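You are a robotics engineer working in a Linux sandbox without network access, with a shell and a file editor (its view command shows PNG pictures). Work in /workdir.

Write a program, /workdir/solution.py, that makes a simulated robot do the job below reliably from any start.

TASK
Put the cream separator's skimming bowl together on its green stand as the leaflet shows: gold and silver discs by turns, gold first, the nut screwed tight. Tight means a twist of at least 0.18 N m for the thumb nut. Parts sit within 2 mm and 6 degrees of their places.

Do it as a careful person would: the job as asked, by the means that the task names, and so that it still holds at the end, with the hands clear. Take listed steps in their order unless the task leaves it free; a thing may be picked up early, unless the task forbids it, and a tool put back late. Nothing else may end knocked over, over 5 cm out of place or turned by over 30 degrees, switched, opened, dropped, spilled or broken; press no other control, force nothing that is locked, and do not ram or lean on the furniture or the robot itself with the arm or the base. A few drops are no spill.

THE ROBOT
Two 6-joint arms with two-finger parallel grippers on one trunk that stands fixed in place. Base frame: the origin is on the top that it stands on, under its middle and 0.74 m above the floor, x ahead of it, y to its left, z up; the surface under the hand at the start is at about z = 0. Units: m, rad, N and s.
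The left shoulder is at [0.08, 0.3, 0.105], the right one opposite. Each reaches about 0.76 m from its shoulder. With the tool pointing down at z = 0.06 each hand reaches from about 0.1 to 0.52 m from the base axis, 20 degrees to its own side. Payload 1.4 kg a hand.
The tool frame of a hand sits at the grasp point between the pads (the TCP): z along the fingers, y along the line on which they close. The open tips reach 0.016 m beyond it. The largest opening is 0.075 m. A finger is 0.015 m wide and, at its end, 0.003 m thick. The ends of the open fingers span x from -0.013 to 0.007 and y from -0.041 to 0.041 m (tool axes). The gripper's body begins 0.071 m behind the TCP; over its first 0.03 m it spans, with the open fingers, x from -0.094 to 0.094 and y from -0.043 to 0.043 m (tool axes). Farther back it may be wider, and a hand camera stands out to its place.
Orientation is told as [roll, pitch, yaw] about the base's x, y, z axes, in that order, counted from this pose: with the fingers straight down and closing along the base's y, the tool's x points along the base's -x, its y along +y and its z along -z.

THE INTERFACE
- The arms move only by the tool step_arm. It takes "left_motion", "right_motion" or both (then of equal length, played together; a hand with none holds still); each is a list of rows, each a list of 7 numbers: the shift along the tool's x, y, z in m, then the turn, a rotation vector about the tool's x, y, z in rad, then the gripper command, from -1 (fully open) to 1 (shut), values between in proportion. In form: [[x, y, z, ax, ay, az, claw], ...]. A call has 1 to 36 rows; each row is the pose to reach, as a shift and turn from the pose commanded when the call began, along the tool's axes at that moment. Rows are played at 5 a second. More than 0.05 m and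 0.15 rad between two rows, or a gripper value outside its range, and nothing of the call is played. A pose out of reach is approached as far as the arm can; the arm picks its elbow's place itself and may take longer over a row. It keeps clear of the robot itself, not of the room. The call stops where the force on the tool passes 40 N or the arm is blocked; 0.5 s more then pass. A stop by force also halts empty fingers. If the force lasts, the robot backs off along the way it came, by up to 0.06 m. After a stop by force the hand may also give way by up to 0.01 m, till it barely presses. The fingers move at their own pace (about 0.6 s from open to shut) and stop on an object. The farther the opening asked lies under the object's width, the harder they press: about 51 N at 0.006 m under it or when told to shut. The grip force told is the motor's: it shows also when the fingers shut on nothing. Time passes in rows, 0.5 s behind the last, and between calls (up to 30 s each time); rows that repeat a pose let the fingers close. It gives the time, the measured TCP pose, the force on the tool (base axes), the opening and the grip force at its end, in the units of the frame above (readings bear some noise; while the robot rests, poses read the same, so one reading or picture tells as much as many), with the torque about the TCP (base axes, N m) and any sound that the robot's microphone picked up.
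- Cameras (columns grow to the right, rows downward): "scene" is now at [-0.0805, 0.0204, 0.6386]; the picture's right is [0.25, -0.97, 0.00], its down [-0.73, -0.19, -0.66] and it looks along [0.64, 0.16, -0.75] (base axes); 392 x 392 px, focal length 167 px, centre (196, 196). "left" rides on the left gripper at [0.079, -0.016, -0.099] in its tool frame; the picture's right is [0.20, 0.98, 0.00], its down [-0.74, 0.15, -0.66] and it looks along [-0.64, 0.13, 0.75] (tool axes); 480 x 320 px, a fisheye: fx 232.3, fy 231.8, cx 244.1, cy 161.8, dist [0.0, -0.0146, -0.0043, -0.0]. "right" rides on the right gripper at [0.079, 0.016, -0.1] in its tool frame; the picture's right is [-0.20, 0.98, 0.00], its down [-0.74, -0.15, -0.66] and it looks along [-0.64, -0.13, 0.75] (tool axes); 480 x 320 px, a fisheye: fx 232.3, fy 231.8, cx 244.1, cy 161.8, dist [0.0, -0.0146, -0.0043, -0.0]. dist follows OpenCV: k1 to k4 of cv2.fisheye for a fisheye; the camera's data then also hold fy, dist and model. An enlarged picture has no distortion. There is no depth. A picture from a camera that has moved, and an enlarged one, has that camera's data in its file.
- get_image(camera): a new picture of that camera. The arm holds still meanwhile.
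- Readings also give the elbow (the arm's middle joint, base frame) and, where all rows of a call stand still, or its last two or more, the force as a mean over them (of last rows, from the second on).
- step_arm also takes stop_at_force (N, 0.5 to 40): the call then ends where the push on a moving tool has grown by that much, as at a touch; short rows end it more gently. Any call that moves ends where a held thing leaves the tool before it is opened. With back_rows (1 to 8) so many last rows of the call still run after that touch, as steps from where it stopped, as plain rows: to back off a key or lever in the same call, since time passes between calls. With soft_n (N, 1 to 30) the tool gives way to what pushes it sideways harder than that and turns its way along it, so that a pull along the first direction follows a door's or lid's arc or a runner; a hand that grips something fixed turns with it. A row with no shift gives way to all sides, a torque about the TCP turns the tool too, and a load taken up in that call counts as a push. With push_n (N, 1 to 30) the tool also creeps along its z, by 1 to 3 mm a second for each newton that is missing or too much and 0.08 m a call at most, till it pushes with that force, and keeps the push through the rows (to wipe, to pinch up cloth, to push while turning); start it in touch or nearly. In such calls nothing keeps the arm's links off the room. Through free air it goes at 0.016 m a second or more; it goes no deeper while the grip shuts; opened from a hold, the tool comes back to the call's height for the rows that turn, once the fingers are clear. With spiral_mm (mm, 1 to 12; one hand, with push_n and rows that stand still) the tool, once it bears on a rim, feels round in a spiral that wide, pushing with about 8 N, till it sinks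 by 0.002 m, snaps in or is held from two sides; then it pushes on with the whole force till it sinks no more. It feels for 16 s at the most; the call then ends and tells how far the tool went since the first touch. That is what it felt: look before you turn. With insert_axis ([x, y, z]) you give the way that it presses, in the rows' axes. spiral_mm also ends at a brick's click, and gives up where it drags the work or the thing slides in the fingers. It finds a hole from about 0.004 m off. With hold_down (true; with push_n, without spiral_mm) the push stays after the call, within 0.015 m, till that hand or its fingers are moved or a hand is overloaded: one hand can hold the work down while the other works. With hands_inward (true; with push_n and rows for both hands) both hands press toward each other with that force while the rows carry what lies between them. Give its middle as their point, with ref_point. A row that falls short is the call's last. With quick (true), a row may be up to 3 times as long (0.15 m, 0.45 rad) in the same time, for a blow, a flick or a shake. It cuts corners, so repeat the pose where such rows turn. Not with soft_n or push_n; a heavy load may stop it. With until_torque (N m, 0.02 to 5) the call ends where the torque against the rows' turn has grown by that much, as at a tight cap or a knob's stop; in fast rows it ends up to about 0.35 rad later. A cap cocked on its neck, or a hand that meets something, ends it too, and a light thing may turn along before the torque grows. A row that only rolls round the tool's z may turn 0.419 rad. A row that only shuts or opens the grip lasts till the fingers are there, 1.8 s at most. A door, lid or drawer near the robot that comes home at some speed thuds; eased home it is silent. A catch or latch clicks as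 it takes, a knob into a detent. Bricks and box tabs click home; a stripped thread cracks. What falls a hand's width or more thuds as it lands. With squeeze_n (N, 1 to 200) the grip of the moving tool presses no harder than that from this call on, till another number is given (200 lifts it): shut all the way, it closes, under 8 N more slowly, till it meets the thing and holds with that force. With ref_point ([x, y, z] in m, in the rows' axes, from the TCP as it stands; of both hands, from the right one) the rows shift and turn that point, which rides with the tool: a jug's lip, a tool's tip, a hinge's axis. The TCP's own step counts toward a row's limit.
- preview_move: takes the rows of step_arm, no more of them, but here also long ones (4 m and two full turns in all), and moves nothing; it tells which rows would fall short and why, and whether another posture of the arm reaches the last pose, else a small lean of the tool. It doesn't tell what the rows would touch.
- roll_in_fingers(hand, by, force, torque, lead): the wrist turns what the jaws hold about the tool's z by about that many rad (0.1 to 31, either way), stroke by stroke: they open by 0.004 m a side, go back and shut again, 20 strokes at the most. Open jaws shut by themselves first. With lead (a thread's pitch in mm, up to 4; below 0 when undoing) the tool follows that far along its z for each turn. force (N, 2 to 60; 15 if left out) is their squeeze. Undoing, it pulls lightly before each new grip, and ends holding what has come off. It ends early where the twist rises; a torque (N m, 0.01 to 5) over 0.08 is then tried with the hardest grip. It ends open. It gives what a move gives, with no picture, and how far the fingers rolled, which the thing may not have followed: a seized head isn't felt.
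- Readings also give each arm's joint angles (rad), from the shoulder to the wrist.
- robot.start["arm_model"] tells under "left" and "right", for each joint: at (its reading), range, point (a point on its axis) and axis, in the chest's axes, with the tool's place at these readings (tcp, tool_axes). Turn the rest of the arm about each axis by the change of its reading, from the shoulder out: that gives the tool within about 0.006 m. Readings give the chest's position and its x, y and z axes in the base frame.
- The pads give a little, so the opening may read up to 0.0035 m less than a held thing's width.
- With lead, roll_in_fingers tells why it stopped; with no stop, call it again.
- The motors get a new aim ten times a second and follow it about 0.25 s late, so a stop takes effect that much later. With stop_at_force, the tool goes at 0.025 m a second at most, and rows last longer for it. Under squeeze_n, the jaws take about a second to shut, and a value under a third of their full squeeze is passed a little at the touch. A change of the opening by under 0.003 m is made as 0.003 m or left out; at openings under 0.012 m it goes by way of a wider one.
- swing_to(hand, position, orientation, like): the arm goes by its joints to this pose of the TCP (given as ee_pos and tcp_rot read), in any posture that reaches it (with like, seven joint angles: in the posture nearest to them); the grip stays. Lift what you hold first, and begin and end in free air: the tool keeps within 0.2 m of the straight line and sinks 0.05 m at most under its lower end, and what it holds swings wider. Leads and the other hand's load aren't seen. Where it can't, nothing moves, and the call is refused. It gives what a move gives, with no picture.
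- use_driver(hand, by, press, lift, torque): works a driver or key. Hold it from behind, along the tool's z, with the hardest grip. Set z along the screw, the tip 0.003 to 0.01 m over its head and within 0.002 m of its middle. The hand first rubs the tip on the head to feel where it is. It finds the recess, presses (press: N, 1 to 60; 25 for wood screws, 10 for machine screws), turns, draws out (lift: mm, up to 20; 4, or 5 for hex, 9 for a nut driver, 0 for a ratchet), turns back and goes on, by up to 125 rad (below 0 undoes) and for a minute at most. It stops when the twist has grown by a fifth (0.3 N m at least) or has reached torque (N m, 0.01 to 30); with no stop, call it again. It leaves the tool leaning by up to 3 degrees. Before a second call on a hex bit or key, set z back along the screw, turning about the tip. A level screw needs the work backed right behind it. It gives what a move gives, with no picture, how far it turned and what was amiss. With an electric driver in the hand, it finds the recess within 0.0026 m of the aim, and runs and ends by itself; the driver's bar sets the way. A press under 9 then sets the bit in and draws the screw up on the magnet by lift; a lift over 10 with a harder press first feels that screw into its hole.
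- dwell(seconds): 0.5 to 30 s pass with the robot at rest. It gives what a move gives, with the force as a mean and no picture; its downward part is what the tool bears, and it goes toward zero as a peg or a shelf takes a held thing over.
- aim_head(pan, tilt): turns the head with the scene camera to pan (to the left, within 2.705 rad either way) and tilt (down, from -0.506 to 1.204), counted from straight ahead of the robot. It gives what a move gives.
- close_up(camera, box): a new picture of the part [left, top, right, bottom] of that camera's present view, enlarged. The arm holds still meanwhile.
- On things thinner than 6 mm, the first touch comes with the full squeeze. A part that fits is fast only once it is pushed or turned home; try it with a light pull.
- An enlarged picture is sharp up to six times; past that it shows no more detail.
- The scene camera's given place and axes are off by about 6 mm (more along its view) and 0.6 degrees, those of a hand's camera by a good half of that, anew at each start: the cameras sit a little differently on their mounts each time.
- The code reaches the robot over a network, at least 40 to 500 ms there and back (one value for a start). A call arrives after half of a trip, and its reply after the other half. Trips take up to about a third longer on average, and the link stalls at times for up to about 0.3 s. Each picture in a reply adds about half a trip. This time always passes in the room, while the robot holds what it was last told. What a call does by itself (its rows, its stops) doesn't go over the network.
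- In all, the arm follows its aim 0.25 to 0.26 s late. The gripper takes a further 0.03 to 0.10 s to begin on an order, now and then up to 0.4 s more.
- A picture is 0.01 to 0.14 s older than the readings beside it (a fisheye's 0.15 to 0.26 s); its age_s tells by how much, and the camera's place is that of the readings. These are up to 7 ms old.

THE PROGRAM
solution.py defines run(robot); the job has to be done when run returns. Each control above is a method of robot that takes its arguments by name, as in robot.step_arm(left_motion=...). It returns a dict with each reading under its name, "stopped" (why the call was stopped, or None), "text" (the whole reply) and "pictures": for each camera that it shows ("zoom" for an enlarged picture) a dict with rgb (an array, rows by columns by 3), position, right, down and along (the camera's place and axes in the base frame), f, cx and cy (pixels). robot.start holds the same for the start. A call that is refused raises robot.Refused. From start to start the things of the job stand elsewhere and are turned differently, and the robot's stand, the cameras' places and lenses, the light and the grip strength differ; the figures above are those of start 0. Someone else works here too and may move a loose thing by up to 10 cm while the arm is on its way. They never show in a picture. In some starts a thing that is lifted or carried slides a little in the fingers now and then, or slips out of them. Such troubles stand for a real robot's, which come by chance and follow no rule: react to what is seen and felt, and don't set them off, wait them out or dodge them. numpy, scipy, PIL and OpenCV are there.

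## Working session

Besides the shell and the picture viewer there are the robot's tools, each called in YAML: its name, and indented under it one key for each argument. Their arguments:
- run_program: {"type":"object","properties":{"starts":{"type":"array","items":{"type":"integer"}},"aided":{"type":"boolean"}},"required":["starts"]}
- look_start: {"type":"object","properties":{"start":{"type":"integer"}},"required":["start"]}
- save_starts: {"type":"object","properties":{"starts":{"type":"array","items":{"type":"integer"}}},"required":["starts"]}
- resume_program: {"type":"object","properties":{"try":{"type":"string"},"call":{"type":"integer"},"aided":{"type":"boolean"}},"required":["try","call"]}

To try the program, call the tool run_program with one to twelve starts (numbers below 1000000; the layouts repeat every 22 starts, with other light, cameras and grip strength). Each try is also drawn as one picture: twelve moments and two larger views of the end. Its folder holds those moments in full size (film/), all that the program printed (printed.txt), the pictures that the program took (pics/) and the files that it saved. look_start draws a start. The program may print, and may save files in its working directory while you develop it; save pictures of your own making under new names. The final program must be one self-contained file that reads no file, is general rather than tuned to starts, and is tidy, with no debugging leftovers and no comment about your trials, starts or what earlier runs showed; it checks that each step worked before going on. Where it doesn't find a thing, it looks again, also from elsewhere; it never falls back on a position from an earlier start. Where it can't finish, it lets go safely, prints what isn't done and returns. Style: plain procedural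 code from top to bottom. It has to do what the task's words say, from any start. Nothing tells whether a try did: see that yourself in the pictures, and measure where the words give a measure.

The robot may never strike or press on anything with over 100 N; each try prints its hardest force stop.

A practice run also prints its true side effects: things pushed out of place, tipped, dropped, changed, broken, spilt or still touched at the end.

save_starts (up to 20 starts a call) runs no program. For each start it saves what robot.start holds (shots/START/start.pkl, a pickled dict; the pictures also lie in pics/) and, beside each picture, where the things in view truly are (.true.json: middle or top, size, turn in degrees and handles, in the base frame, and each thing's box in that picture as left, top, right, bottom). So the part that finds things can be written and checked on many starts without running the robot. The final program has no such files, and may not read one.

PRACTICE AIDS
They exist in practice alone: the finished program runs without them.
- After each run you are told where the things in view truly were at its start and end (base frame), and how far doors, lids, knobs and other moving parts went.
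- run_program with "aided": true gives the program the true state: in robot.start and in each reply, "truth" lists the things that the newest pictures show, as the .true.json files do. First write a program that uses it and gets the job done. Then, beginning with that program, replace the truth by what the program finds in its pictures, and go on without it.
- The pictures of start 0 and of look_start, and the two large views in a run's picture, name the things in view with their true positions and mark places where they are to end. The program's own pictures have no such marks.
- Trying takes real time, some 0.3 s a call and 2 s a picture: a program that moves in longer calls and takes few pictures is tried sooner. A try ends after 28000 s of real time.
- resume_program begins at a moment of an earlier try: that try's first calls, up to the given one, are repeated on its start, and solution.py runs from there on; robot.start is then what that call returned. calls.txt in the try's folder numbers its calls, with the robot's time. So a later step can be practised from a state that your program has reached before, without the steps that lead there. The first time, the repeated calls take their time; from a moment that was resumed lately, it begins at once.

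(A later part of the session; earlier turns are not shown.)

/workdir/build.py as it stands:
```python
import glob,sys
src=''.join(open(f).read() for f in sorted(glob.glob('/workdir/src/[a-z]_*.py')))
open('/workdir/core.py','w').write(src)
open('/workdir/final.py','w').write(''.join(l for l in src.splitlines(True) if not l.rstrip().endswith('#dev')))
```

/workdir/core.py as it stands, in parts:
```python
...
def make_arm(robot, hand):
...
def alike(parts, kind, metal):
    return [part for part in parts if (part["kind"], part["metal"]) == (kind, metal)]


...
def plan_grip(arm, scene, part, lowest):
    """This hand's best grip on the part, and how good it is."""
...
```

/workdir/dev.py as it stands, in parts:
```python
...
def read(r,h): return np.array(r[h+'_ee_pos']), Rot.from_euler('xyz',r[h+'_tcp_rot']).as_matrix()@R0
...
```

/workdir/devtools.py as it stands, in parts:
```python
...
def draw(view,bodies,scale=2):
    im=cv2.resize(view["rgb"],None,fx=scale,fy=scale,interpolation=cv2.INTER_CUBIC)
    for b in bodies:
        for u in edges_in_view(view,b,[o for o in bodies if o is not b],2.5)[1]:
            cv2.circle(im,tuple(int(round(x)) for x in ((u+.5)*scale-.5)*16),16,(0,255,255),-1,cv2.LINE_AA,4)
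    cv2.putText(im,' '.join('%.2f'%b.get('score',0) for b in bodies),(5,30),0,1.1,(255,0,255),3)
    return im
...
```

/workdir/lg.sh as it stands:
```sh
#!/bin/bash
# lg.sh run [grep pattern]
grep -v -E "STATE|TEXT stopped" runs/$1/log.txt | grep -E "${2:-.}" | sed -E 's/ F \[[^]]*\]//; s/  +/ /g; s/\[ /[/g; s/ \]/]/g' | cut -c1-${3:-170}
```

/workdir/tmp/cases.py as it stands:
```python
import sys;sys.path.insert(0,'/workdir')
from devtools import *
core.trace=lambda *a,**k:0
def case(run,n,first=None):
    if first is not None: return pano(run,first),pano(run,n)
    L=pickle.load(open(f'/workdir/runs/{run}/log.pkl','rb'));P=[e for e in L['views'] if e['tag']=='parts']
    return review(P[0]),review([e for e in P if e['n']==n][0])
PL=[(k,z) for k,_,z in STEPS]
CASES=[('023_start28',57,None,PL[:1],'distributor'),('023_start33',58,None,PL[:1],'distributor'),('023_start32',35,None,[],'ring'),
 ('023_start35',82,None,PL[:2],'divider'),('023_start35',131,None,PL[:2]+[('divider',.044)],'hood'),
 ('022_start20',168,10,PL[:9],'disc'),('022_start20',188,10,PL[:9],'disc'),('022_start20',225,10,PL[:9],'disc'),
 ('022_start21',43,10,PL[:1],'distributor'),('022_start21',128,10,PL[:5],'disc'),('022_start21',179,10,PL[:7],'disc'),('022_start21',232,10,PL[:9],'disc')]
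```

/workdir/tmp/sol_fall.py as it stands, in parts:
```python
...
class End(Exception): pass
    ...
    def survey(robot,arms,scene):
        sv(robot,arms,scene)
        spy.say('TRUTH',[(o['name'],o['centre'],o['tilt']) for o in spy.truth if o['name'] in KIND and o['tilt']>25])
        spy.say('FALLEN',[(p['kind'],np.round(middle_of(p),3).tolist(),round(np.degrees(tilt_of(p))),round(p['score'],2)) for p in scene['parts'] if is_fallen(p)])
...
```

run_program:
  starts: [146,148,149,151]
  aided: true

```text
start 146: the program ran to its end; ended at 395 s after 143 calls; force stops 0; side effects: none; picture: runs/027_start146/film.png
truly, at the start (base frame, m): bowl stand middle [0.426, 0.028, 0.061], turned 72.0 degrees; rubber ring middle [0.242, -0.212, 0.02], turned -94.0 degrees; distributor middle [0.342, -0.205, 0.037], turned 88.0 degrees; studded disc middle [0.276, 0.303, 0.026], turned -89.0 degrees; plain disc middle [0.367, 0.214, 0.026], turned -49.0 degrees; studded disc middle [0.457, 0.215, 0.026], turned -9.0 degrees; plain disc middle [0.277, 0.213, 0.026], turned 31.0 degrees; studded disc middle [0.177, -0.207, 0.012], turned -85.0 degrees; plain disc middle [0.456, 0.305, 0.026], turned 111.0 degrees; studded disc middle [0.366, 0.304, 0.026], turned 151.0 degrees; plain disc middle [0.338, -0.128, 0.026], turned -174.0 degrees; dividing disc middle [0.427, -0.135, 0.033], turned -94.0 degrees; bowl hood middle [0.411, -0.259, 0.042], turned -88.0 degrees; thumb nut middle [0.296, -0.297, 0.015], turned -94.0 degrees; disc board middle [0.366, 0.259, 0.019], turned -89.0 degrees; hood board middle [0.332, -0.214, 0.019], turned -94.0 degrees
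truly, at the end (base frame, m): bowl stand middle [0.426, 0.028, 0.061], turned 72.0 degrees; rubber ring middle [0.426, 0.028, 0.039], turned -63.0 degrees; distributor middle [0.427, 0.028, 0.07], turned 111.0 degrees; studded disc middle [0.276, 0.303, 0.026], turned -89.0 degrees; plain disc middle [0.427, 0.028, 0.055], turned -68.0 degrees; studded disc middle [0.427, 0.028, 0.052], turned 87.0 degrees; plain disc middle [0.217, 0.059, 0.008], turned 29.0 degrees; studded disc middle [0.177, -0.207, 0.012], turned -85.0 degrees; plain disc middle [0.456, 0.305, 0.026], turned 111.0 degrees; studded disc middle [0.366, 0.304, 0.026], turned 151.0 degrees; plain disc middle [0.338, -0.128, 0.026], turned -174.0 degrees; dividing disc middle [0.427, -0.135, 0.033], turned -94.0 degrees; bowl hood middle [0.411, -0.259, 0.042], turned -88.0 degrees; thumb nut middle [0.296, -0.297, 0.015], turned -94.0 degrees; green t-shirt middle [0.442, 0.518, 0.038], its own corners (two of the hem, then the upper outer ends) [[0.372, 0.519, 0.006], [0.429, 0.518, 0.005], [0.469, 0.424, 0.005], [0.382, 0.6, 0.009]], the middle of its top edge [0.534, 0.512, 0.006], 21% lying open; wash pan middle [0.435, 0.515, 0.038], turned -90.0 degrees
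Trying again: let fall on purpose
Trying again: a pose was out of reach
Stopped: end of the experiment. Not done: disc, disc, disc, disc, disc, disc, divider, hood, nut

start 148: the program ran to its end; ended at 496 s after 189 calls; force stops 0; side effects: none; picture: runs/027_start148/film.png
truly, at the start (base frame, m): bowl stand middle [0.415, 0.071, 0.061], turned -85.0 degrees; rubber ring middle [0.287, -0.164, 0.02], turned -90.0 degrees; distributor middle [0.382, -0.164, 0.037], turned -90.0 degrees; studded disc middle [0.278, 0.355, 0.026], turned -91.0 degrees; plain disc middle [0.366, 0.209, 0.014], turned 94.0 degrees; studded disc middle [0.457, 0.262, 0.026], turned -11.0 degrees; plain disc middle [0.277, 0.265, 0.026], turned 29.0 degrees; studded disc middle [0.285, -0.006, 0.008], turned 42.0 degrees; plain disc middle [0.458, 0.352, 0.026], turned 109.0 degrees; studded disc middle [0.368, 0.353, 0.026], turned 149.0 degrees; plain disc middle [0.377, -0.074, 0.026], turned -170.0 degrees; dividing disc middle [0.467, -0.074, 0.033], turned -90.0 degrees; bowl hood middle [0.476, -0.19, 0.042], turned -126.0 degrees; thumb nut middle [0.303, -0.246, 0.015], turned 105.0 degrees; disc board middle [0.368, 0.308, 0.019], turned -91.0 degrees; hood board middle [0.377, -0.16, 0.019], turned -90.0 degrees
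truly, at the end (base frame, m): bowl stand middle [0.415, 0.071, 0.061], turned -85.0 degrees; rubber ring middle [0.416, 0.071, 0.039], turned -61.0 degrees; distributor middle [0.415, 0.07, 0.07], turned 89.0 degrees; studded disc middle [0.278, 0.355, 0.026], turned -91.0 degrees; plain disc middle [0.36, 0.216, 0.015], turned 90.0 degrees; studded disc middle [0.457, 0.262, 0.026], turned -11.0 degrees; plain disc middle [0.277, 0.265, 0.026], turned 29.0 degrees; studded disc middle [0.285, -0.006, 0.008], turned 42.0 degrees; plain disc middle [0.415, 0.07, 0.055], turned 70.0 degrees; studded disc middle [0.415, 0.07, 0.052], turned -14.0 degrees; plain disc middle [0.501, 0.031, 0.008], turned -101.0 degrees; dividing disc middle [0.467, -0.074, 0.033], turned -90.0 degrees; bowl hood middle [0.476, -0.19, 0.042], turned -126.0 degrees; thumb nut middle [0.303, -0.247, 0.015], turned 106.0 degrees; green t-shirt middle [0.442, 0.568, 0.038], its own corners (two of the hem, then the upper outer ends) [[0.372, 0.569, 0.006], [0.429, 0.568, 0.005], [0.469, 0.474, 0.005], [0.382, 0.65, 0.009]], the middle of its top edge [0.534, 0.562, 0.006], 21% lying open; wash pan middle [0.435, 0.565, 0.038], turned -90.0 degrees
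Trying again: let fall on purpose
Trying again: the distributor is not where it was
Trying again: let fall on purpose
Trying again: let fall on purpose
Stopped: end of the experiment. Not done: disc, disc, disc, disc, disc, disc, divider, hood, nut

start 149: the program ran to its end; ended at 453 s after 178 calls; force stops 0; side effects: none; picture: runs/027_start149/film.png
truly, at the start (base frame, m): bowl stand middle [0.437, 0.076, 0.061], turned -87.0 degrees; rubber ring middle [0.287, -0.164, 0.02], turned -90.0 degrees; distributor middle [0.397, -0.176, 0.037], turned 112.0 degrees; studded disc middle [0.287, 0.353, 0.026], turned -90.0 degrees; plain disc middle [0.377, 0.263, 0.026], turned -50.0 degrees; studded disc middle [0.467, 0.263, 0.026], turned -10.0 degrees; plain disc middle [0.266, 0.21, 0.014], turned -145.0 degrees; studded disc middle [0.297, 0.01, 0.008], turned 15.0 degrees; plain disc middle [0.467, 0.353, 0.026], turned 110.0 degrees; studded disc middle [0.377, 0.353, 0.026], turned 150.0 degrees; plain disc middle [0.331, -0.076, 0.016], turned 37.0 degrees; dividing disc middle [0.467, -0.074, 0.033], turned -90.0 degrees; bowl hood middle [0.491, -0.249, 0.042], turned 9.0 degrees; thumb nut middle [0.347, -0.245, 0.015], turned -90.0 degrees; disc board middle [0.377, 0.308, 0.019], turned -90.0 degrees; hood board middle [0.377, -0.16, 0.019], turned -90.0 degrees
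truly, at the end (base frame, m): bowl stand middle [0.437, 0.076, 0.061], turned -87.0 degrees; rubber ring middle [0.438, 0.075, 0.039], turned -56.0 degrees; studded disc middle [0.287, 0.353, 0.026], turned -90.0 degrees; plain disc middle [0.377, 0.263, 0.026], turned -50.0 degrees; studded disc middle [0.467, 0.263, 0.026], turned -10.0 degrees; plain disc middle [0.266, 0.21, 0.014], turned -145.0 degrees; studded disc middle [0.297, 0.01, 0.008], turned 15.0 degrees; plain disc middle [0.467, 0.353, 0.026], turned 110.0 degrees; studded disc middle [0.377, 0.353, 0.026], turned 150.0 degrees; plain disc middle [0.331, -0.076, 0.016], turned 37.0 degrees; dividing disc middle [0.467, -0.074, 0.033], turned -90.0 degrees; bowl hood middle [0.437, 0.075, 0.075], turned 71.0 degrees; thumb nut middle [0.437, 0.076, 0.125], turned 167.0 degrees; bowl leaflet middle [0.625, 0.093, 0.133], turned -90.0 degrees; green t-shirt middle [0.442, 0.568, 0.038], its own corners (two of the hem, then the upper outer ends) [[0.372, 0.569, 0.006], [0.429, 0.568, 0.005], [0.469, 0.474, 0.005], [0.382, 0.65, 0.009]], the middle of its top edge [0.534, 0.562, 0.006], 21% lying open; wash pan middle [0.435, 0.565, 0.038], turned -90.0 degrees
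Trying again: let fall on purpose
Trying again: let fall on purpose
Trying again: let fall on purpose
Trying again: let fall on purpose

start 151: the program ran to its end; ended at 411 s after 178 calls; force stops 0; side effects: none; picture: runs/027_start151/film.png
truly, at the start (base frame, m): bowl stand middle [0.399, 0.026, 0.061], turned 17.0 degrees; rubber ring middle [0.277, -0.207, 0.02], turned -87.0 degrees; distributor middle [0.423, -0.208, 0.037], turned -145.0 degrees; studded disc middle [0.287, 0.303, 0.026], turned -90.0 degrees; plain disc middle [0.377, 0.213, 0.026], turned -50.0 degrees; studded disc middle [0.467, 0.213, 0.026], turned -10.0 degrees; plain disc middle [0.287, 0.213, 0.026], turned 30.0 degrees; studded disc middle [0.211, -0.206, 0.012], turned -151.0 degrees; plain disc middle [0.467, 0.303, 0.026], turned 110.0 degrees; studded disc middle [0.377, 0.303, 0.026], turned 150.0 degrees; plain disc middle [0.339, -0.208, 0.02], turned 163.0 degrees; dividing disc middle [0.453, -0.109, 0.033], turned -87.0 degrees; bowl hood middle [0.254, -0.324, 0.039], turned -24.0 degrees; thumb nut middle [0.353, -0.254, 0.015], turned -63.0 degrees; disc board middle [0.377, 0.258, 0.019], turned -90.0 degrees; hood board middle [0.367, -0.199, 0.019], turned -87.0 degrees
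truly, at the end (base frame, m): bowl stand middle [0.399, 0.025, 0.061], turned 18.0 degrees; rubber ring middle [0.4, 0.025, 0.039], turned -65.0 degrees; studded disc middle [0.287, 0.303, 0.026], turned -90.0 degrees; plain disc middle [0.377, 0.213, 0.026], turned -50.0 degrees; studded disc middle [0.399, 0.024, 0.052], turned -104.0 degrees; plain disc middle [0.287, 0.213, 0.026], turned 30.0 degrees; studded disc middle [0.211, -0.206, 0.012], turned -151.0 degrees; plain disc middle [0.467, 0.303, 0.026], turned 110.0 degrees; studded disc middle [0.377, 0.303, 0.026], turned 150.0 degrees; plain disc middle [0.34, -0.208, 0.02], turned 163.0 degrees; dividing disc middle [0.399, 0.025, 0.063], turned -89.0 degrees; bowl hood middle [0.399, 0.025, 0.075], turned 73.0 degrees; thumb nut middle [0.399, 0.025, 0.125], turned -69.0 degrees; bowl leaflet middle [0.631, 0.046, 0.133], turned -89.0 degrees; green t-shirt middle [0.442, 0.518, 0.038], its own corners (two of the hem, then the upper outer ends) [[0.372, 0.519, 0.006], [0.429, 0.518, 0.005], [0.469, 0.424, 0.005], [0.382, 0.6, 0.009]], the middle of its top edge [0.534, 0.512, 0.006], 21% lying open; wash pan middle [0.435, 0.515, 0.038], turned -90.0 degrees
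Trying again: let fall on purpose
Trying again: let fall on purpose
Trying again: let fall on purpose
```

```bash
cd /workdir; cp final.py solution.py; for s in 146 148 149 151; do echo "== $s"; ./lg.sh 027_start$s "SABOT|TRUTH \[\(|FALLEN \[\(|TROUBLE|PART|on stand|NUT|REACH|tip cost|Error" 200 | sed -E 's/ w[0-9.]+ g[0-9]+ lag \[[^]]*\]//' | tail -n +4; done
```

```text
== 146
[50 128.4] v16 on stand L distributor 0.79 stand 0.71 foot [0.6 -0.5 0.4] tilt [-0.5 0.3] metal None
[50 128.4] PART L kind disc gold foot [453.7 213.2 18.] tilt 0.0 grip [-12.4 25. -7.5 0.] merit 2.1
[58 149.7] SABOTAGE over [421. 39. 147.]
[60 152.8] TROUBLE L text let fall on purpose
[62 155.5] v19 on stand L disc 0.72 stand 0.75 foot [-0.5 0.1 -7.1] tilt [-9.6 -2.2] metal silver
[70 167.9] TRUTH [('studded disc', [0.377, 0.082, 0.014], 139)]
[70 167.9] FALLEN [('disc', [0.376, 0.081, 0.014], 141, 0.84)]
[70 167.9] PART L kind disc gold foot [371.4 82.3 20.5] tilt 141.2 grip [-15. 161.2 6.5 0.] merit 1.8
[102 269.9] v30 on stand R disc 0.76 stand 0.74 foot [0.1 -0. 0.2] tilt [-0.5 0.1] metal gold
[102 269.9] PART R kind disc silver foot [275.3 209.5 18.] tilt 0.0 grip [67.1 30. -7.5 0.] merit 2.0
[109 288.3] tip cost 0.08265022055206311
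[112 303.0] REACH ["right hand out of reach, approached as far as the arm can: row 4 (row 4: the arm would meet the robot's body; short by 0.004 m and 0.0 rad)"]
[112 303.0] TROUBLE R text a pose was out of reach
[125 325.6] PART L kind disc silver foot [364.9 211.4 18.] tilt 0.0 grip [-16.2 25. -7.5 0.] merit 2.1
[140 386.4] v38 on stand L disc 0.80 stand 0.75 foot [0.5 0.3 0.2] tilt [-0.1 0.4] metal silver
== 148
[46 107.9] SABOTAGE over [414. 79. 166.]
[48 111.0] TROUBLE L text let fall on purpose
[50 113.4] v16 on stand L distributor 0.43 stand 0.76 foot [6.5 13.8 -24.6] tilt [-16.8 0.6] metal None
[58 123.6] TRUTH [('distributor', [0.345, 0.118, 0.023], 91)]
[58 123.6] FALLEN [('distributor', [0.358, 0.218, 0.029], 118, 0.83)]
[58 123.6] PART L kind distributor None foot [332.9 211.3 42.5] tilt 118.1 grip [12. 148.1 4.4 0.] merit 1.4
[60 158.3] TROUBLE L text the distributor is not where it was
[70 166.9] TRUTH [('distributor', [0.345, 0.118, 0.023], 91)]
[70 166.9] FALLEN [('distributor', [0.345, 0.122, 0.023], 92, 0.77)]
[70 166.9] PART L kind distributor None foot [319.9 136.2 24.5] tilt 92.2 grip [-32.2 132.2 1.6 0.] merit 0.9
[99 256.1] v27 on stand R distributor 0.77 stand 0.70 foot [0.4 0.2 0.3] tilt [-0.2 -0.4] metal None
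[99 256.1] PART L kind disc gold foot [367.3 359.5 18.] tilt 0.0 grip [11. 20. -7.5 0.] merit 2.1
[107 278.3] tip cost 0.09974429333364425
[110 290.9] SABOTAGE 108 [260. 40. 100.]
[112 293.6] TROUBLE L text let fall on purpose
[123 306.2] TRUTH [('studded disc', [0.221, -0.029, 0.008], 180)]
[123 306.2] FALLEN [('disc', [0.222, -0.027, 0.008], 178, 0.91)]
[123 306.2] PART L kind disc gold foot [222. -26.6 16.] tilt 178.4 grip [-63.6 -160.9 10.7 0.] merit 1.9
[151 397.3] v38 on stand R disc 0.79 stand 0.79 foot [-0.1 -1.2 0.1] tilt [-0. -0.1] metal gold
[151 397.3] PART R kind disc silver foot [379.1 -71.6 18.] tilt 0.0 grip [35.6 30. -7.5 0.] merit 1.9
[159 417.3] SABOTAGE over2 [428. 67. 148.]
[161 420.4] TROUBLE R text let fall on purpose
[163 422.8] v41 on stand R disc 0.76 stand 0.72 foot [-0.4 -1. -3.1] tilt [0.1 -0.3] metal gold
[171 433.7] PART L kind disc silver foot [458.4 359.3 18.] tilt 0.0 grip [8.5 20. -7.5 0.] merit 2.1
[186 488.0] v47 on stand L disc 0.80 stand 0.72 foot [-0.2 -0.2 0.3] tilt [0.1 0.2] metal silver
== 149
[54 130.6] v18 on stand L distributor 0.72 stand 0.62 foot [0.6 -0.1 0.6] tilt [-0.7 0.3] metal None
[54 130.6] PART R kind hood None foot [483.3 -233.9 8.] tilt 0.0 grip [8.9 40. 14. 0.] merit 1.8
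[64 154.9] SABOTAGE lift [489. -236. 74.]
[66 157.8] TROUBLE R text let fall on purpose
[76 165.7] PART R kind hood None foot [475.4 -235. 8.] tilt 0.0 grip [-21.1 40. 14. 0.] merit 1.5
[84 217.2] SABOTAGE over [422. 89. 168.]
[86 219.9] TROUBLE R text let fall on purpose
[88 222.3] v25 on stand R hood 0.83 stand 0.39 foot [-1.1 -0.8 2.2] tilt [-0.4 0.7] metal None
[88 222.3] PART R kind hood None foot [430.8 85.3 43.2] tilt 0.8 grip [46.1 40. 22. 0.] merit 1.8
[107 252.4] v32 on stand R hood 0.85 stand 0.89 foot [-0.1 -0.5 -0.] tilt [0.1 0.] metal None
[107 252.4] PART L kind nut None foot [341.3 -231.2 8.] tilt 0.0 grip [-62.1 40. 3. 0.] merit 4.4
[117 281.8] SABOTAGE drop [392. -83. 142.]
[119 285.0] TROUBLE L text let fall on purpose
[127 292.2] TRUTH [('thumb nut', [0.413, -0.107, 0.015], 180)]
[127 292.2] PART L kind nut None foot [407.2 -95.1 8.] tilt 0.0 grip [-48.7 30. 3. 0.] merit 4.6
[135 344.1] SABOTAGE over [434. 84. 144.]
[137 347.2] TROUBLE L text let fall on purpose
[139 349.7] v38 on stand L nut 0.47 stand 0.71 foot [-13.6 1.5 -1.8] tilt [-3.2 0.4] metal None
[147 358.2] TRUTH [('thumb nut', [0.411, 0.129, 0.027], 90)]
[147 358.2] FALLEN [('nut', [0.409, 0.14, 0.025], 91, 0.73)]
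[147 358.2] PART L kind nut None foot [402.8 143.9 25.] tilt 91.5 grip [-34.5 131.5 7.4 0.] merit 0.9
[175 447.3] v48 on stand R nut 0.89 stand 0.81 foot [-0.2 0.3 0.5] tilt [0.1 0.4] metal None
[176 449.9] NUT ON THREAD 0.118
 spy.say('NUT ON THREAD',height);let_go(robot,arm);raise End()
== 151
[58 125.7] v20 on stand L distributor 0.78 stand 0.67 foot [0.2 -0.2 0.3] tilt [-0.5 0.5] metal None
[58 125.7] PART L kind disc gold foot [459.5 226. 18.] tilt 0.0 grip [-10.5 25. -7.5 0.] merit 2.1
[66 145.3] SABOTAGE over2 [415. 22. 147.]
[68 148.0] TROUBLE L text let fall on purpose
[70 150.4] v23 on stand L disc 0.56 stand 0.78 foot [-1.1 0.4 -2.8] tilt [2.3 -0.1] metal silver
[78 160.9] TRUTH [('studded disc', [0.458, -0.044, 0.008], 180)]
[78 160.9] FALLEN [('disc', [0.454, -0.031, 0.008], 178, 0.78)]
[78 160.9] PART L kind disc gold foot [453.6 -30.5 16.] tilt 178.3 grip [-90. -161. 10.7 0.] merit 1.7
[112 261.9] v35 on stand R disc 0.80 stand 0.80 foot [-0.8 -0.6 0.3] tilt [-0.1 -0.3] metal gold
[112 261.9] PART R kind divider None foot [449.8 -96.2 18.] tilt 0.0 grip [27.6 30. 16. 0.] merit 1.8
[120 278.5] SABOTAGE over [389. 33. 152.]
[122 281.4] TROUBLE R text let fall on purpose
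[124 284.3] v38 on stand R divider 0.76 stand 0.77 foot [-0.5 -0.5 0.8] tilt [0.1 -0.1] metal None
[124 284.3] PART R kind hood None foot [258. -306.1 6.9] tilt 12.7 grip [-51.8 30. 14. 0.] merit 1.8
[141 314.5] v44 on stand R hood 0.80 stand 0.83 foot [0.2 -0.3 0.1] tilt [0. -0.1] metal None
[141 314.5] PART L kind nut None foot [352.4 -241.4 8.] tilt 0.0 grip [-61.6 40. 3. 0.] merit 4.4
[150 339.6] SABOTAGE lift [360. -257. 64.]
[152 342.5] TROUBLE L text let fall on purpose
[162 353.7] PART R kind nut None foot [354.9 -246. 8.] tilt 0.0 grip [-19.6 40. 3. 0.] merit 4.2
[175 405.7] v52 on stand R nut 0.79 stand 0.74 foot [-0.3 0.3 0.3] tilt [-0.2 0.3] metal None
[176 408.1] NUT ON THREAD 0.118
 spy.say('NUT ON THREAD',height);let_go(robot,arm);raise End()
```

```bash
cd /workdir; cat > tmp/x.py <<'E'
import sys;sys.path.insert(0,'/workdir/tmp')
from cases import *
class R: pass
a,b=case('027_start148',171)
r=R();r.start=pickle.load(open('shots/0/start.pkl','rb'));arms=[make_arm(r,h) for h in SIDE]
core.park=lambda *a:0;core.head_view=lambda *x:b
S={'placed':PL[:3],'first view':a,'failures':[],'parts':[]};survey(r,arms,S)
print(S['walls'][0][:2].round(3),S['stand']['foot'].round(3))
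for p in alike(S['parts'],'disc','silver'):
    print(np.round(p['foot']*1e3),round(p['score'],2),[(round(m,1),g and round(np.degrees(g['yaw']))) for g,m in (plan_grip(a,S,p,.057) for a in arms)])
cv2.imwrite('tmp/a.png',draw(b,S['parts'],1)[120:520,150:1000,::-1])
E
python tmp/x.py
```

```text
[[ 0.525 -0.068  0.   ]
 [ 0.532  0.352  0.   ]] [0.417 0.075 0.   ]
[277. 270.  18.] 0.78 [(np.float64(2.0), 22), (np.float64(1.8), 69)]
[458. 359.  18.] 0.78 [(np.float64(2.1), 8), (-inf, None)]
[361. 224.   8.] 0.72 [(np.float64(1.5), -64), (np.float64(1.3), 60)]
[502.  35.   0.] 0.68 [(np.float64(-2.5), 9), (np.float64(-2.2), 7)]
```

View /workdir/tmp/a.png

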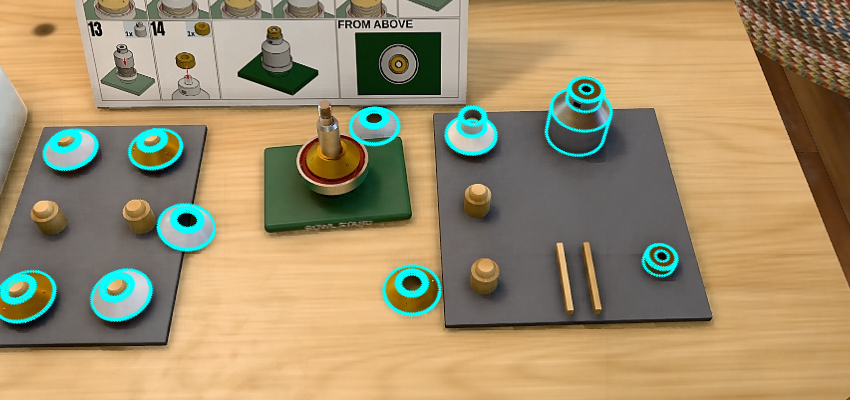

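```bash
cd /workdir; python build.py; cat > tmp/lint.py <<'E'
import ast,re,builtins
src=open('/workdir/final.py').read();t=ast.parse(src)
defs=set()
for n in t.body:
    if isinstance(n,(ast.FunctionDef,ast.ClassDef)): defs.add(n.name)
    elif isinstance(n,ast.Assign): defs|={x.id for g in n.targets for x in ast.walk(g) if isinstance(x,ast.Name)}
    elif isinstance(n,(ast.Import,ast.ImportFrom)): defs|={a.asname or a.name for a in n.names}
used={x.id for x in ast.walk(t) if isinstance(x,ast.Name) and isinstance(x.ctx,ast.Load)}
print('unused',defs-used)
for f in t.body:
    if isinstance(f,ast.FunctionDef):
        st={x.id for x in ast.walk(f) if isinstance(x,ast.Name) and isinstance(x.ctx,ast.Store)}|{a.arg for a in ast.walk(f) if isinstance(a,ast.arg)}|{x.name for x in ast.walk(f) if isinstance(x,(ast.FunctionDef,ast.ExceptHandler)) and x is not f and x.name}
        ld={x.id for x in ast.walk(f) if isinstance(x,ast.Name) and isinstance(x.ctx,ast.Load)}
        if st-ld-{'_'}: print(f.name,'unused',st-ld-{'_'})
        if ld-st-defs-set(dir(builtins)): print(f.name,'UNDEFINED',ld-st-defs-set(dir(builtins)))
print('lines',src.count('\n'),'longest',max(map(len,src.splitlines())),[l for l in src.splitlines() if re.search(r'trace|#dev|truth|open\(|pickle|TODO',l)])
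E
python tmp/lint.py; cp final.py solution.py; cp final.py tmp/final_v2.py; rm -rf tmp/src_v2; cp -r src tmp/src_v2
```

```text
unused {'run'}
lines 1528 longest 141 []
```

run_program:
  starts: [79,72,41,38]

```text
start 79: the program ran to its end; ended at 751 s after 318 calls; force stops 0; side effects: none; picture: runs/028_start79/film.png
truly, at the start (base frame, m): bowl stand middle [0.413, 0.029, 0.061], turned 113.0 degrees; rubber ring middle [0.287, -0.214, 0.02], turned -90.0 degrees; distributor middle [0.382, -0.214, 0.037], turned -90.0 degrees; studded disc middle [0.276, 0.302, 0.026], turned -93.0 degrees; plain disc middle [0.362, 0.208, 0.026], turned -53.0 degrees; studded disc middle [0.452, 0.204, 0.026], turned -13.0 degrees; plain disc middle [0.272, 0.212, 0.026], turned 27.0 degrees; studded disc middle [0.266, -0.066, 0.012], turned -70.0 degrees; plain disc middle [0.5, 0.304, 0.016], turned 173.0 degrees; studded disc middle [0.366, 0.298, 0.026], turned 147.0 degrees; plain disc middle [0.377, -0.124, 0.026], turned -170.0 degrees; dividing disc middle [0.467, -0.124, 0.033], turned -90.0 degrees; bowl hood middle [0.521, -0.236, 0.04], turned -28.0 degrees; thumb nut middle [0.376, -0.286, 0.015], turned -160.0 degrees; disc board middle [0.364, 0.253, 0.019], turned -93.0 degrees; hood board middle [0.377, -0.21, 0.019], turned -90.0 degrees
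truly, at the end (base frame, m): bowl stand middle [0.413, 0.03, 0.061], turned 112.0 degrees; rubber ring middle [0.412, 0.03, 0.038], turned -66.0 degrees; studded disc middle [0.413, 0.03, 0.066], turned -159.0 degrees; plain disc middle [0.413, 0.03, 0.062], turned -71.0 degrees; studded disc middle [0.412, 0.03, 0.059], turned -36.0 degrees; plain disc middle [0.413, 0.03, 0.069], turned -18.0 degrees; plain disc middle [0.412, 0.03, 0.076], turned 67.0 degrees; studded disc middle [0.413, 0.03, 0.052], turned 109.0 degrees; dividing disc middle [0.413, 0.03, 0.087], turned -61.0 degrees; bowl hood middle [0.413, 0.03, 0.074], turned -1.0 degrees; thumb nut middle [0.413, 0.03, 0.115], turned -157.0 degrees; green t-shirt middle [0.442, 0.518, 0.038], its own corners (two of the hem, then the upper outer ends) [[0.372, 0.519, 0.006], [0.429, 0.518, 0.005], [0.469, 0.424, 0.005], [0.382, 0.6, 0.009]], the middle of its top edge [0.534, 0.512, 0.006], 21% lying open; wash pan middle [0.435, 0.515, 0.038], turned -90.0 degrees; disc board middle [0.364, 0.253, 0.019], turned -93.0 degrees; hood board middle [0.377, -0.21, 0.019], turned -90.0 degrees
Trying again: the disc is not where it was
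The bowl is together and its nut is tight.

start 72: the program ran to its end; ended at 679 s after 310 calls; force stops 0; side effects: none; picture: runs/028_start72/film.png
truly, at the start (base frame, m): bowl stand middle [0.415, 0.027, 0.061], turned -73.0 degrees; rubber ring middle [0.269, -0.223, 0.02], turned -86.0 degrees; distributor middle [0.358, -0.224, 0.037], turned 2.0 degrees; studded disc middle [0.287, 0.303, 0.026], turned -90.0 degrees; plain disc middle [0.377, 0.213, 0.026], turned -50.0 degrees; studded disc middle [0.467, 0.213, 0.026], turned -10.0 degrees; plain disc middle [0.287, 0.213, 0.026], turned 30.0 degrees; studded disc middle [0.228, -0.088, 0.013], turned 91.0 degrees; plain disc middle [0.467, 0.303, 0.026], turned 110.0 degrees; studded disc middle [0.377, 0.303, 0.026], turned 150.0 degrees; plain disc middle [0.313, -0.131, 0.016], turned -4.0 degrees; dividing disc middle [0.394, -0.113, 0.023], turned -9.0 degrees; bowl hood middle [0.487, -0.275, 0.042], turned 33.0 degrees; thumb nut middle [0.315, -0.297, 0.015], turned -75.0 degrees; disc board middle [0.377, 0.258, 0.019], turned -90.0 degrees; hood board middle [0.359, -0.212, 0.019], turned -86.0 degrees
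truly, at the end (base frame, m): bowl stand middle [0.417, 0.027, 0.061], turned -72.0 degrees; studded disc middle [0.417, 0.028, 0.066], turned -155.0 degrees; plain disc middle [0.417, 0.027, 0.062], turned -69.0 degrees; studded disc middle [0.417, 0.027, 0.052], turned -34.0 degrees; plain disc middle [0.417, 0.027, 0.069], turned -5.0 degrees; plain disc middle [0.418, 0.027, 0.055], turned 73.0 degrees; studded disc middle [0.417, 0.027, 0.059], turned 112.0 degrees; bowl hood middle [0.417, 0.026, 0.074], turned 73.0 degrees; thumb nut middle [0.417, 0.027, 0.115], turned -76.0 degrees; green t-shirt middle [0.442, 0.518, 0.038], its own corners (two of the hem, then the upper outer ends) [[0.372, 0.519, 0.006], [0.429, 0.518, 0.005], [0.469, 0.424, 0.005], [0.382, 0.6, 0.009]], the middle of its top edge [0.534, 0.512, 0.006], 21% lying open; wash pan middle [0.435, 0.515, 0.038], turned -90.0 degrees; disc board middle [0.377, 0.258, 0.019], turned -90.0 degrees; hood board middle [0.359, -0.213, 0.019], turned -85.0 degrees
The bowl is together and its nut is tight.

start 41: the program ran to its end; ended at 704 s after 314 calls; force stops 0; side effects: none; picture: runs/028_start41/film.png
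truly, at the start (base frame, m): bowl stand middle [0.399, 0.026, 0.061], turned 17.0 degrees; rubber ring middle [0.277, -0.207, 0.02], turned -87.0 degrees; distributor middle [0.423, -0.208, 0.037], turned -145.0 degrees; studded disc middle [0.287, 0.303, 0.026], turned -90.0 degrees; plain disc middle [0.377, 0.213, 0.026], turned -50.0 degrees; studded disc middle [0.467, 0.213, 0.026], turned -10.0 degrees; plain disc middle [0.287, 0.213, 0.026], turned 30.0 degrees; studded disc middle [0.211, -0.206, 0.012], turned -151.0 degrees; plain disc middle [0.467, 0.303, 0.026], turned 110.0 degrees; studded disc middle [0.377, 0.303, 0.026], turned 150.0 degrees; plain disc middle [0.339, -0.208, 0.02], turned 163.0 degrees; dividing disc middle [0.453, -0.109, 0.033], turned -87.0 degrees; bowl hood middle [0.254, -0.324, 0.039], turned -24.0 degrees; thumb nut middle [0.353, -0.254, 0.015], turned -63.0 degrees; disc board middle [0.377, 0.258, 0.019], turned -90.0 degrees; hood board middle [0.367, -0.199, 0.019], turned -87.0 degrees
truly, at the end (base frame, m): bowl stand middle [0.4, 0.025, 0.061], turned 18.0 degrees; rubber ring middle [0.399, 0.025, 0.038], turned -73.0 degrees; studded disc middle [0.401, 0.024, 0.066], turned -150.0 degrees; plain disc middle [0.4, 0.024, 0.062], turned -71.0 degrees; studded disc middle [0.4, 0.025, 0.059], turned -36.0 degrees; plain disc middle [0.4, 0.025, 0.069], turned 1.0 degrees; plain disc middle [0.4, 0.025, 0.055], turned 70.0 degrees; studded disc middle [0.399, 0.025, 0.052], turned 111.0 degrees; dividing disc middle [0.4, 0.025, 0.087], turned -110.0 degrees; bowl hood middle [0.4, 0.025, 0.074], turned 68.0 degrees; thumb nut middle [0.4, 0.025, 0.115], turned -63.0 degrees; green t-shirt middle [0.442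, 0.518, 0.038], its own corners (two of the hem, then the upper outer ends) [[0.372, 0.519, 0.006], [0.429, 0.518, 0.005], [0.469, 0.424, 0.005], [0.382, 0.6, 0.009]], the middle of its top edge [0.534, 0.512, 0.006], 21% lying open; wash pan middle [0.435, 0.515, 0.038], turned -90.0 degrees; disc board middle [0.377, 0.258, 0.019], turned -90.0 degrees; hood board middle [0.367, -0.199, 0.019], turned -87.0 degrees
Trying again: the disc is not between the fingers
The bowl is together and its nut is tight.

start 38: the program ran to its end; ended at 707 s after 347 calls; force stops 0; side effects: none; picture: runs/028_start38/film.png
truly, at the start (base frame, m): bowl stand middle [0.415, 0.071, 0.061], turned -85.0 degrees; rubber ring middle [0.287, -0.164, 0.02], turned -90.0 degrees; distributor middle [0.382, -0.164, 0.037], turned -90.0 degrees; studded disc middle [0.278, 0.355, 0.026], turned -91.0 degrees; plain disc middle [0.366, 0.209, 0.014], turned 94.0 degrees; studded disc middle [0.457, 0.262, 0.026], turned -11.0 degrees; plain disc middle [0.277, 0.265, 0.026], turned 29.0 degrees; studded disc middle [0.285, -0.006, 0.008], turned 42.0 degrees; plain disc middle [0.458, 0.352, 0.026], turned 109.0 degrees; studded disc middle [0.368, 0.353, 0.026], turned 149.0 degrees; plain disc middle [0.377, -0.074, 0.026], turned -170.0 degrees; dividing disc middle [0.467, -0.074, 0.033], turned -90.0 degrees; bowl hood middle [0.476, -0.19, 0.042], turned -126.0 degrees; thumb nut middle [0.303, -0.246, 0.015], turned 105.0 degrees; disc board middle [0.368, 0.308, 0.019], turned -91.0 degrees; hood board middle [0.377, -0.16, 0.019], turned -90.0 degrees
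truly, at the end (base frame, m): bowl stand middle [0.441, 0.087, 0.061], turned -83.0 degrees; rubber ring middle [0.441, 0.087, 0.038], turned -65.0 degrees; studded disc middle [0.441, 0.087, 0.066], turned -155.0 degrees; plain disc middle [0.442, 0.087, 0.076], turned 129.0 degrees; studded disc middle [0.442, 0.087, 0.059], turned -37.0 degrees; plain disc middle [0.442, 0.088, 0.069], turned -24.0 degrees; studded disc middle [0.442, 0.088, 0.073], turned 71.0 degrees; plain disc middle [0.442, 0.088, 0.055], turned 70.0 degrees; studded disc middle [0.441, 0.088, 0.052], turned 102.0 degrees; plain disc middle [0.442, 0.087, 0.062], turned -155.0 degrees; dividing disc middle [0.442, 0.087, 0.087], turned -131.0 degrees; bowl hood middle [0.442, 0.087, 0.074], turned -105.0 degrees; thumb nut middle [0.441, 0.087, 0.115], turned 101.0 degrees; green t-shirt middle [0.442, 0.568, 0.038], its own corners (two of the hem, then the upper outer ends) [[0.372, 0.569, 0.006], [0.429, 0.568, 0.005], [0.469, 0.474, 0.005], [0.382, 0.65, 0.009]], the middle of its top edge [0.534, 0.562, 0.006], 21% lying open; wash pan middle [0.435, 0.565, 0.038], turned -90.0 degrees; disc board middle [0.368, 0.309, 0.019], turned -91.0 degrees
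Trying again: the nut does not sit on the thread
The bowl is together and its nut is tight.
```

```bash
cd /workdir; cmp solution.py final.py && echo same; wc -l solution.py; ls runs | tail -12
```

```text
same
1528 solution.py
026_start128
026_start129
026_start130
026_start131
027_start146
027_start148
027_start149
027_start151
028_start38
028_start41
028_start72
028_start79
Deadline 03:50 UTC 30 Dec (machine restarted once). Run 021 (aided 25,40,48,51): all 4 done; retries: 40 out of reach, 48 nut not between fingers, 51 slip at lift
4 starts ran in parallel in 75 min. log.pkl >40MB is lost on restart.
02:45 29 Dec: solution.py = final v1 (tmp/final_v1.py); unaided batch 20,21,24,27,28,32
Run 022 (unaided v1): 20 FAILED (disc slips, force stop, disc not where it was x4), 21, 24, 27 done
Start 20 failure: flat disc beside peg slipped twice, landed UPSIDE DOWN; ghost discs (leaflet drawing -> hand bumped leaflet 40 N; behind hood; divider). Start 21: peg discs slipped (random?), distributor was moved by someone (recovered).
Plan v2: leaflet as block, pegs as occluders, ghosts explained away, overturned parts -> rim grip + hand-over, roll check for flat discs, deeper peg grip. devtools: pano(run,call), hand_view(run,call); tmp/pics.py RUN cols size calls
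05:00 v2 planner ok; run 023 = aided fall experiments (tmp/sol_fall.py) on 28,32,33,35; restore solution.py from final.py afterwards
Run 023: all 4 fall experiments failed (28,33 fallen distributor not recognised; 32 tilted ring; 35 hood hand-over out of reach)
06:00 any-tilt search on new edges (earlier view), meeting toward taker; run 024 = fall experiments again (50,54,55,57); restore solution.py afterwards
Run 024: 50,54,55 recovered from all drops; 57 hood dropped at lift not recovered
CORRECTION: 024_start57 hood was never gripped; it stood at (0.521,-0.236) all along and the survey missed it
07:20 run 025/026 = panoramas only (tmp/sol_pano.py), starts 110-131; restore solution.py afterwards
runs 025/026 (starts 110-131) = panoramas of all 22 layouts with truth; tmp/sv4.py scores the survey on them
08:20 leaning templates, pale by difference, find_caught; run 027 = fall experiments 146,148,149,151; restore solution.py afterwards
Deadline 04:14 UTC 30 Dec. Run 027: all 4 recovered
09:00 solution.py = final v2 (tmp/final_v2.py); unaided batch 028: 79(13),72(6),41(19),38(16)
```

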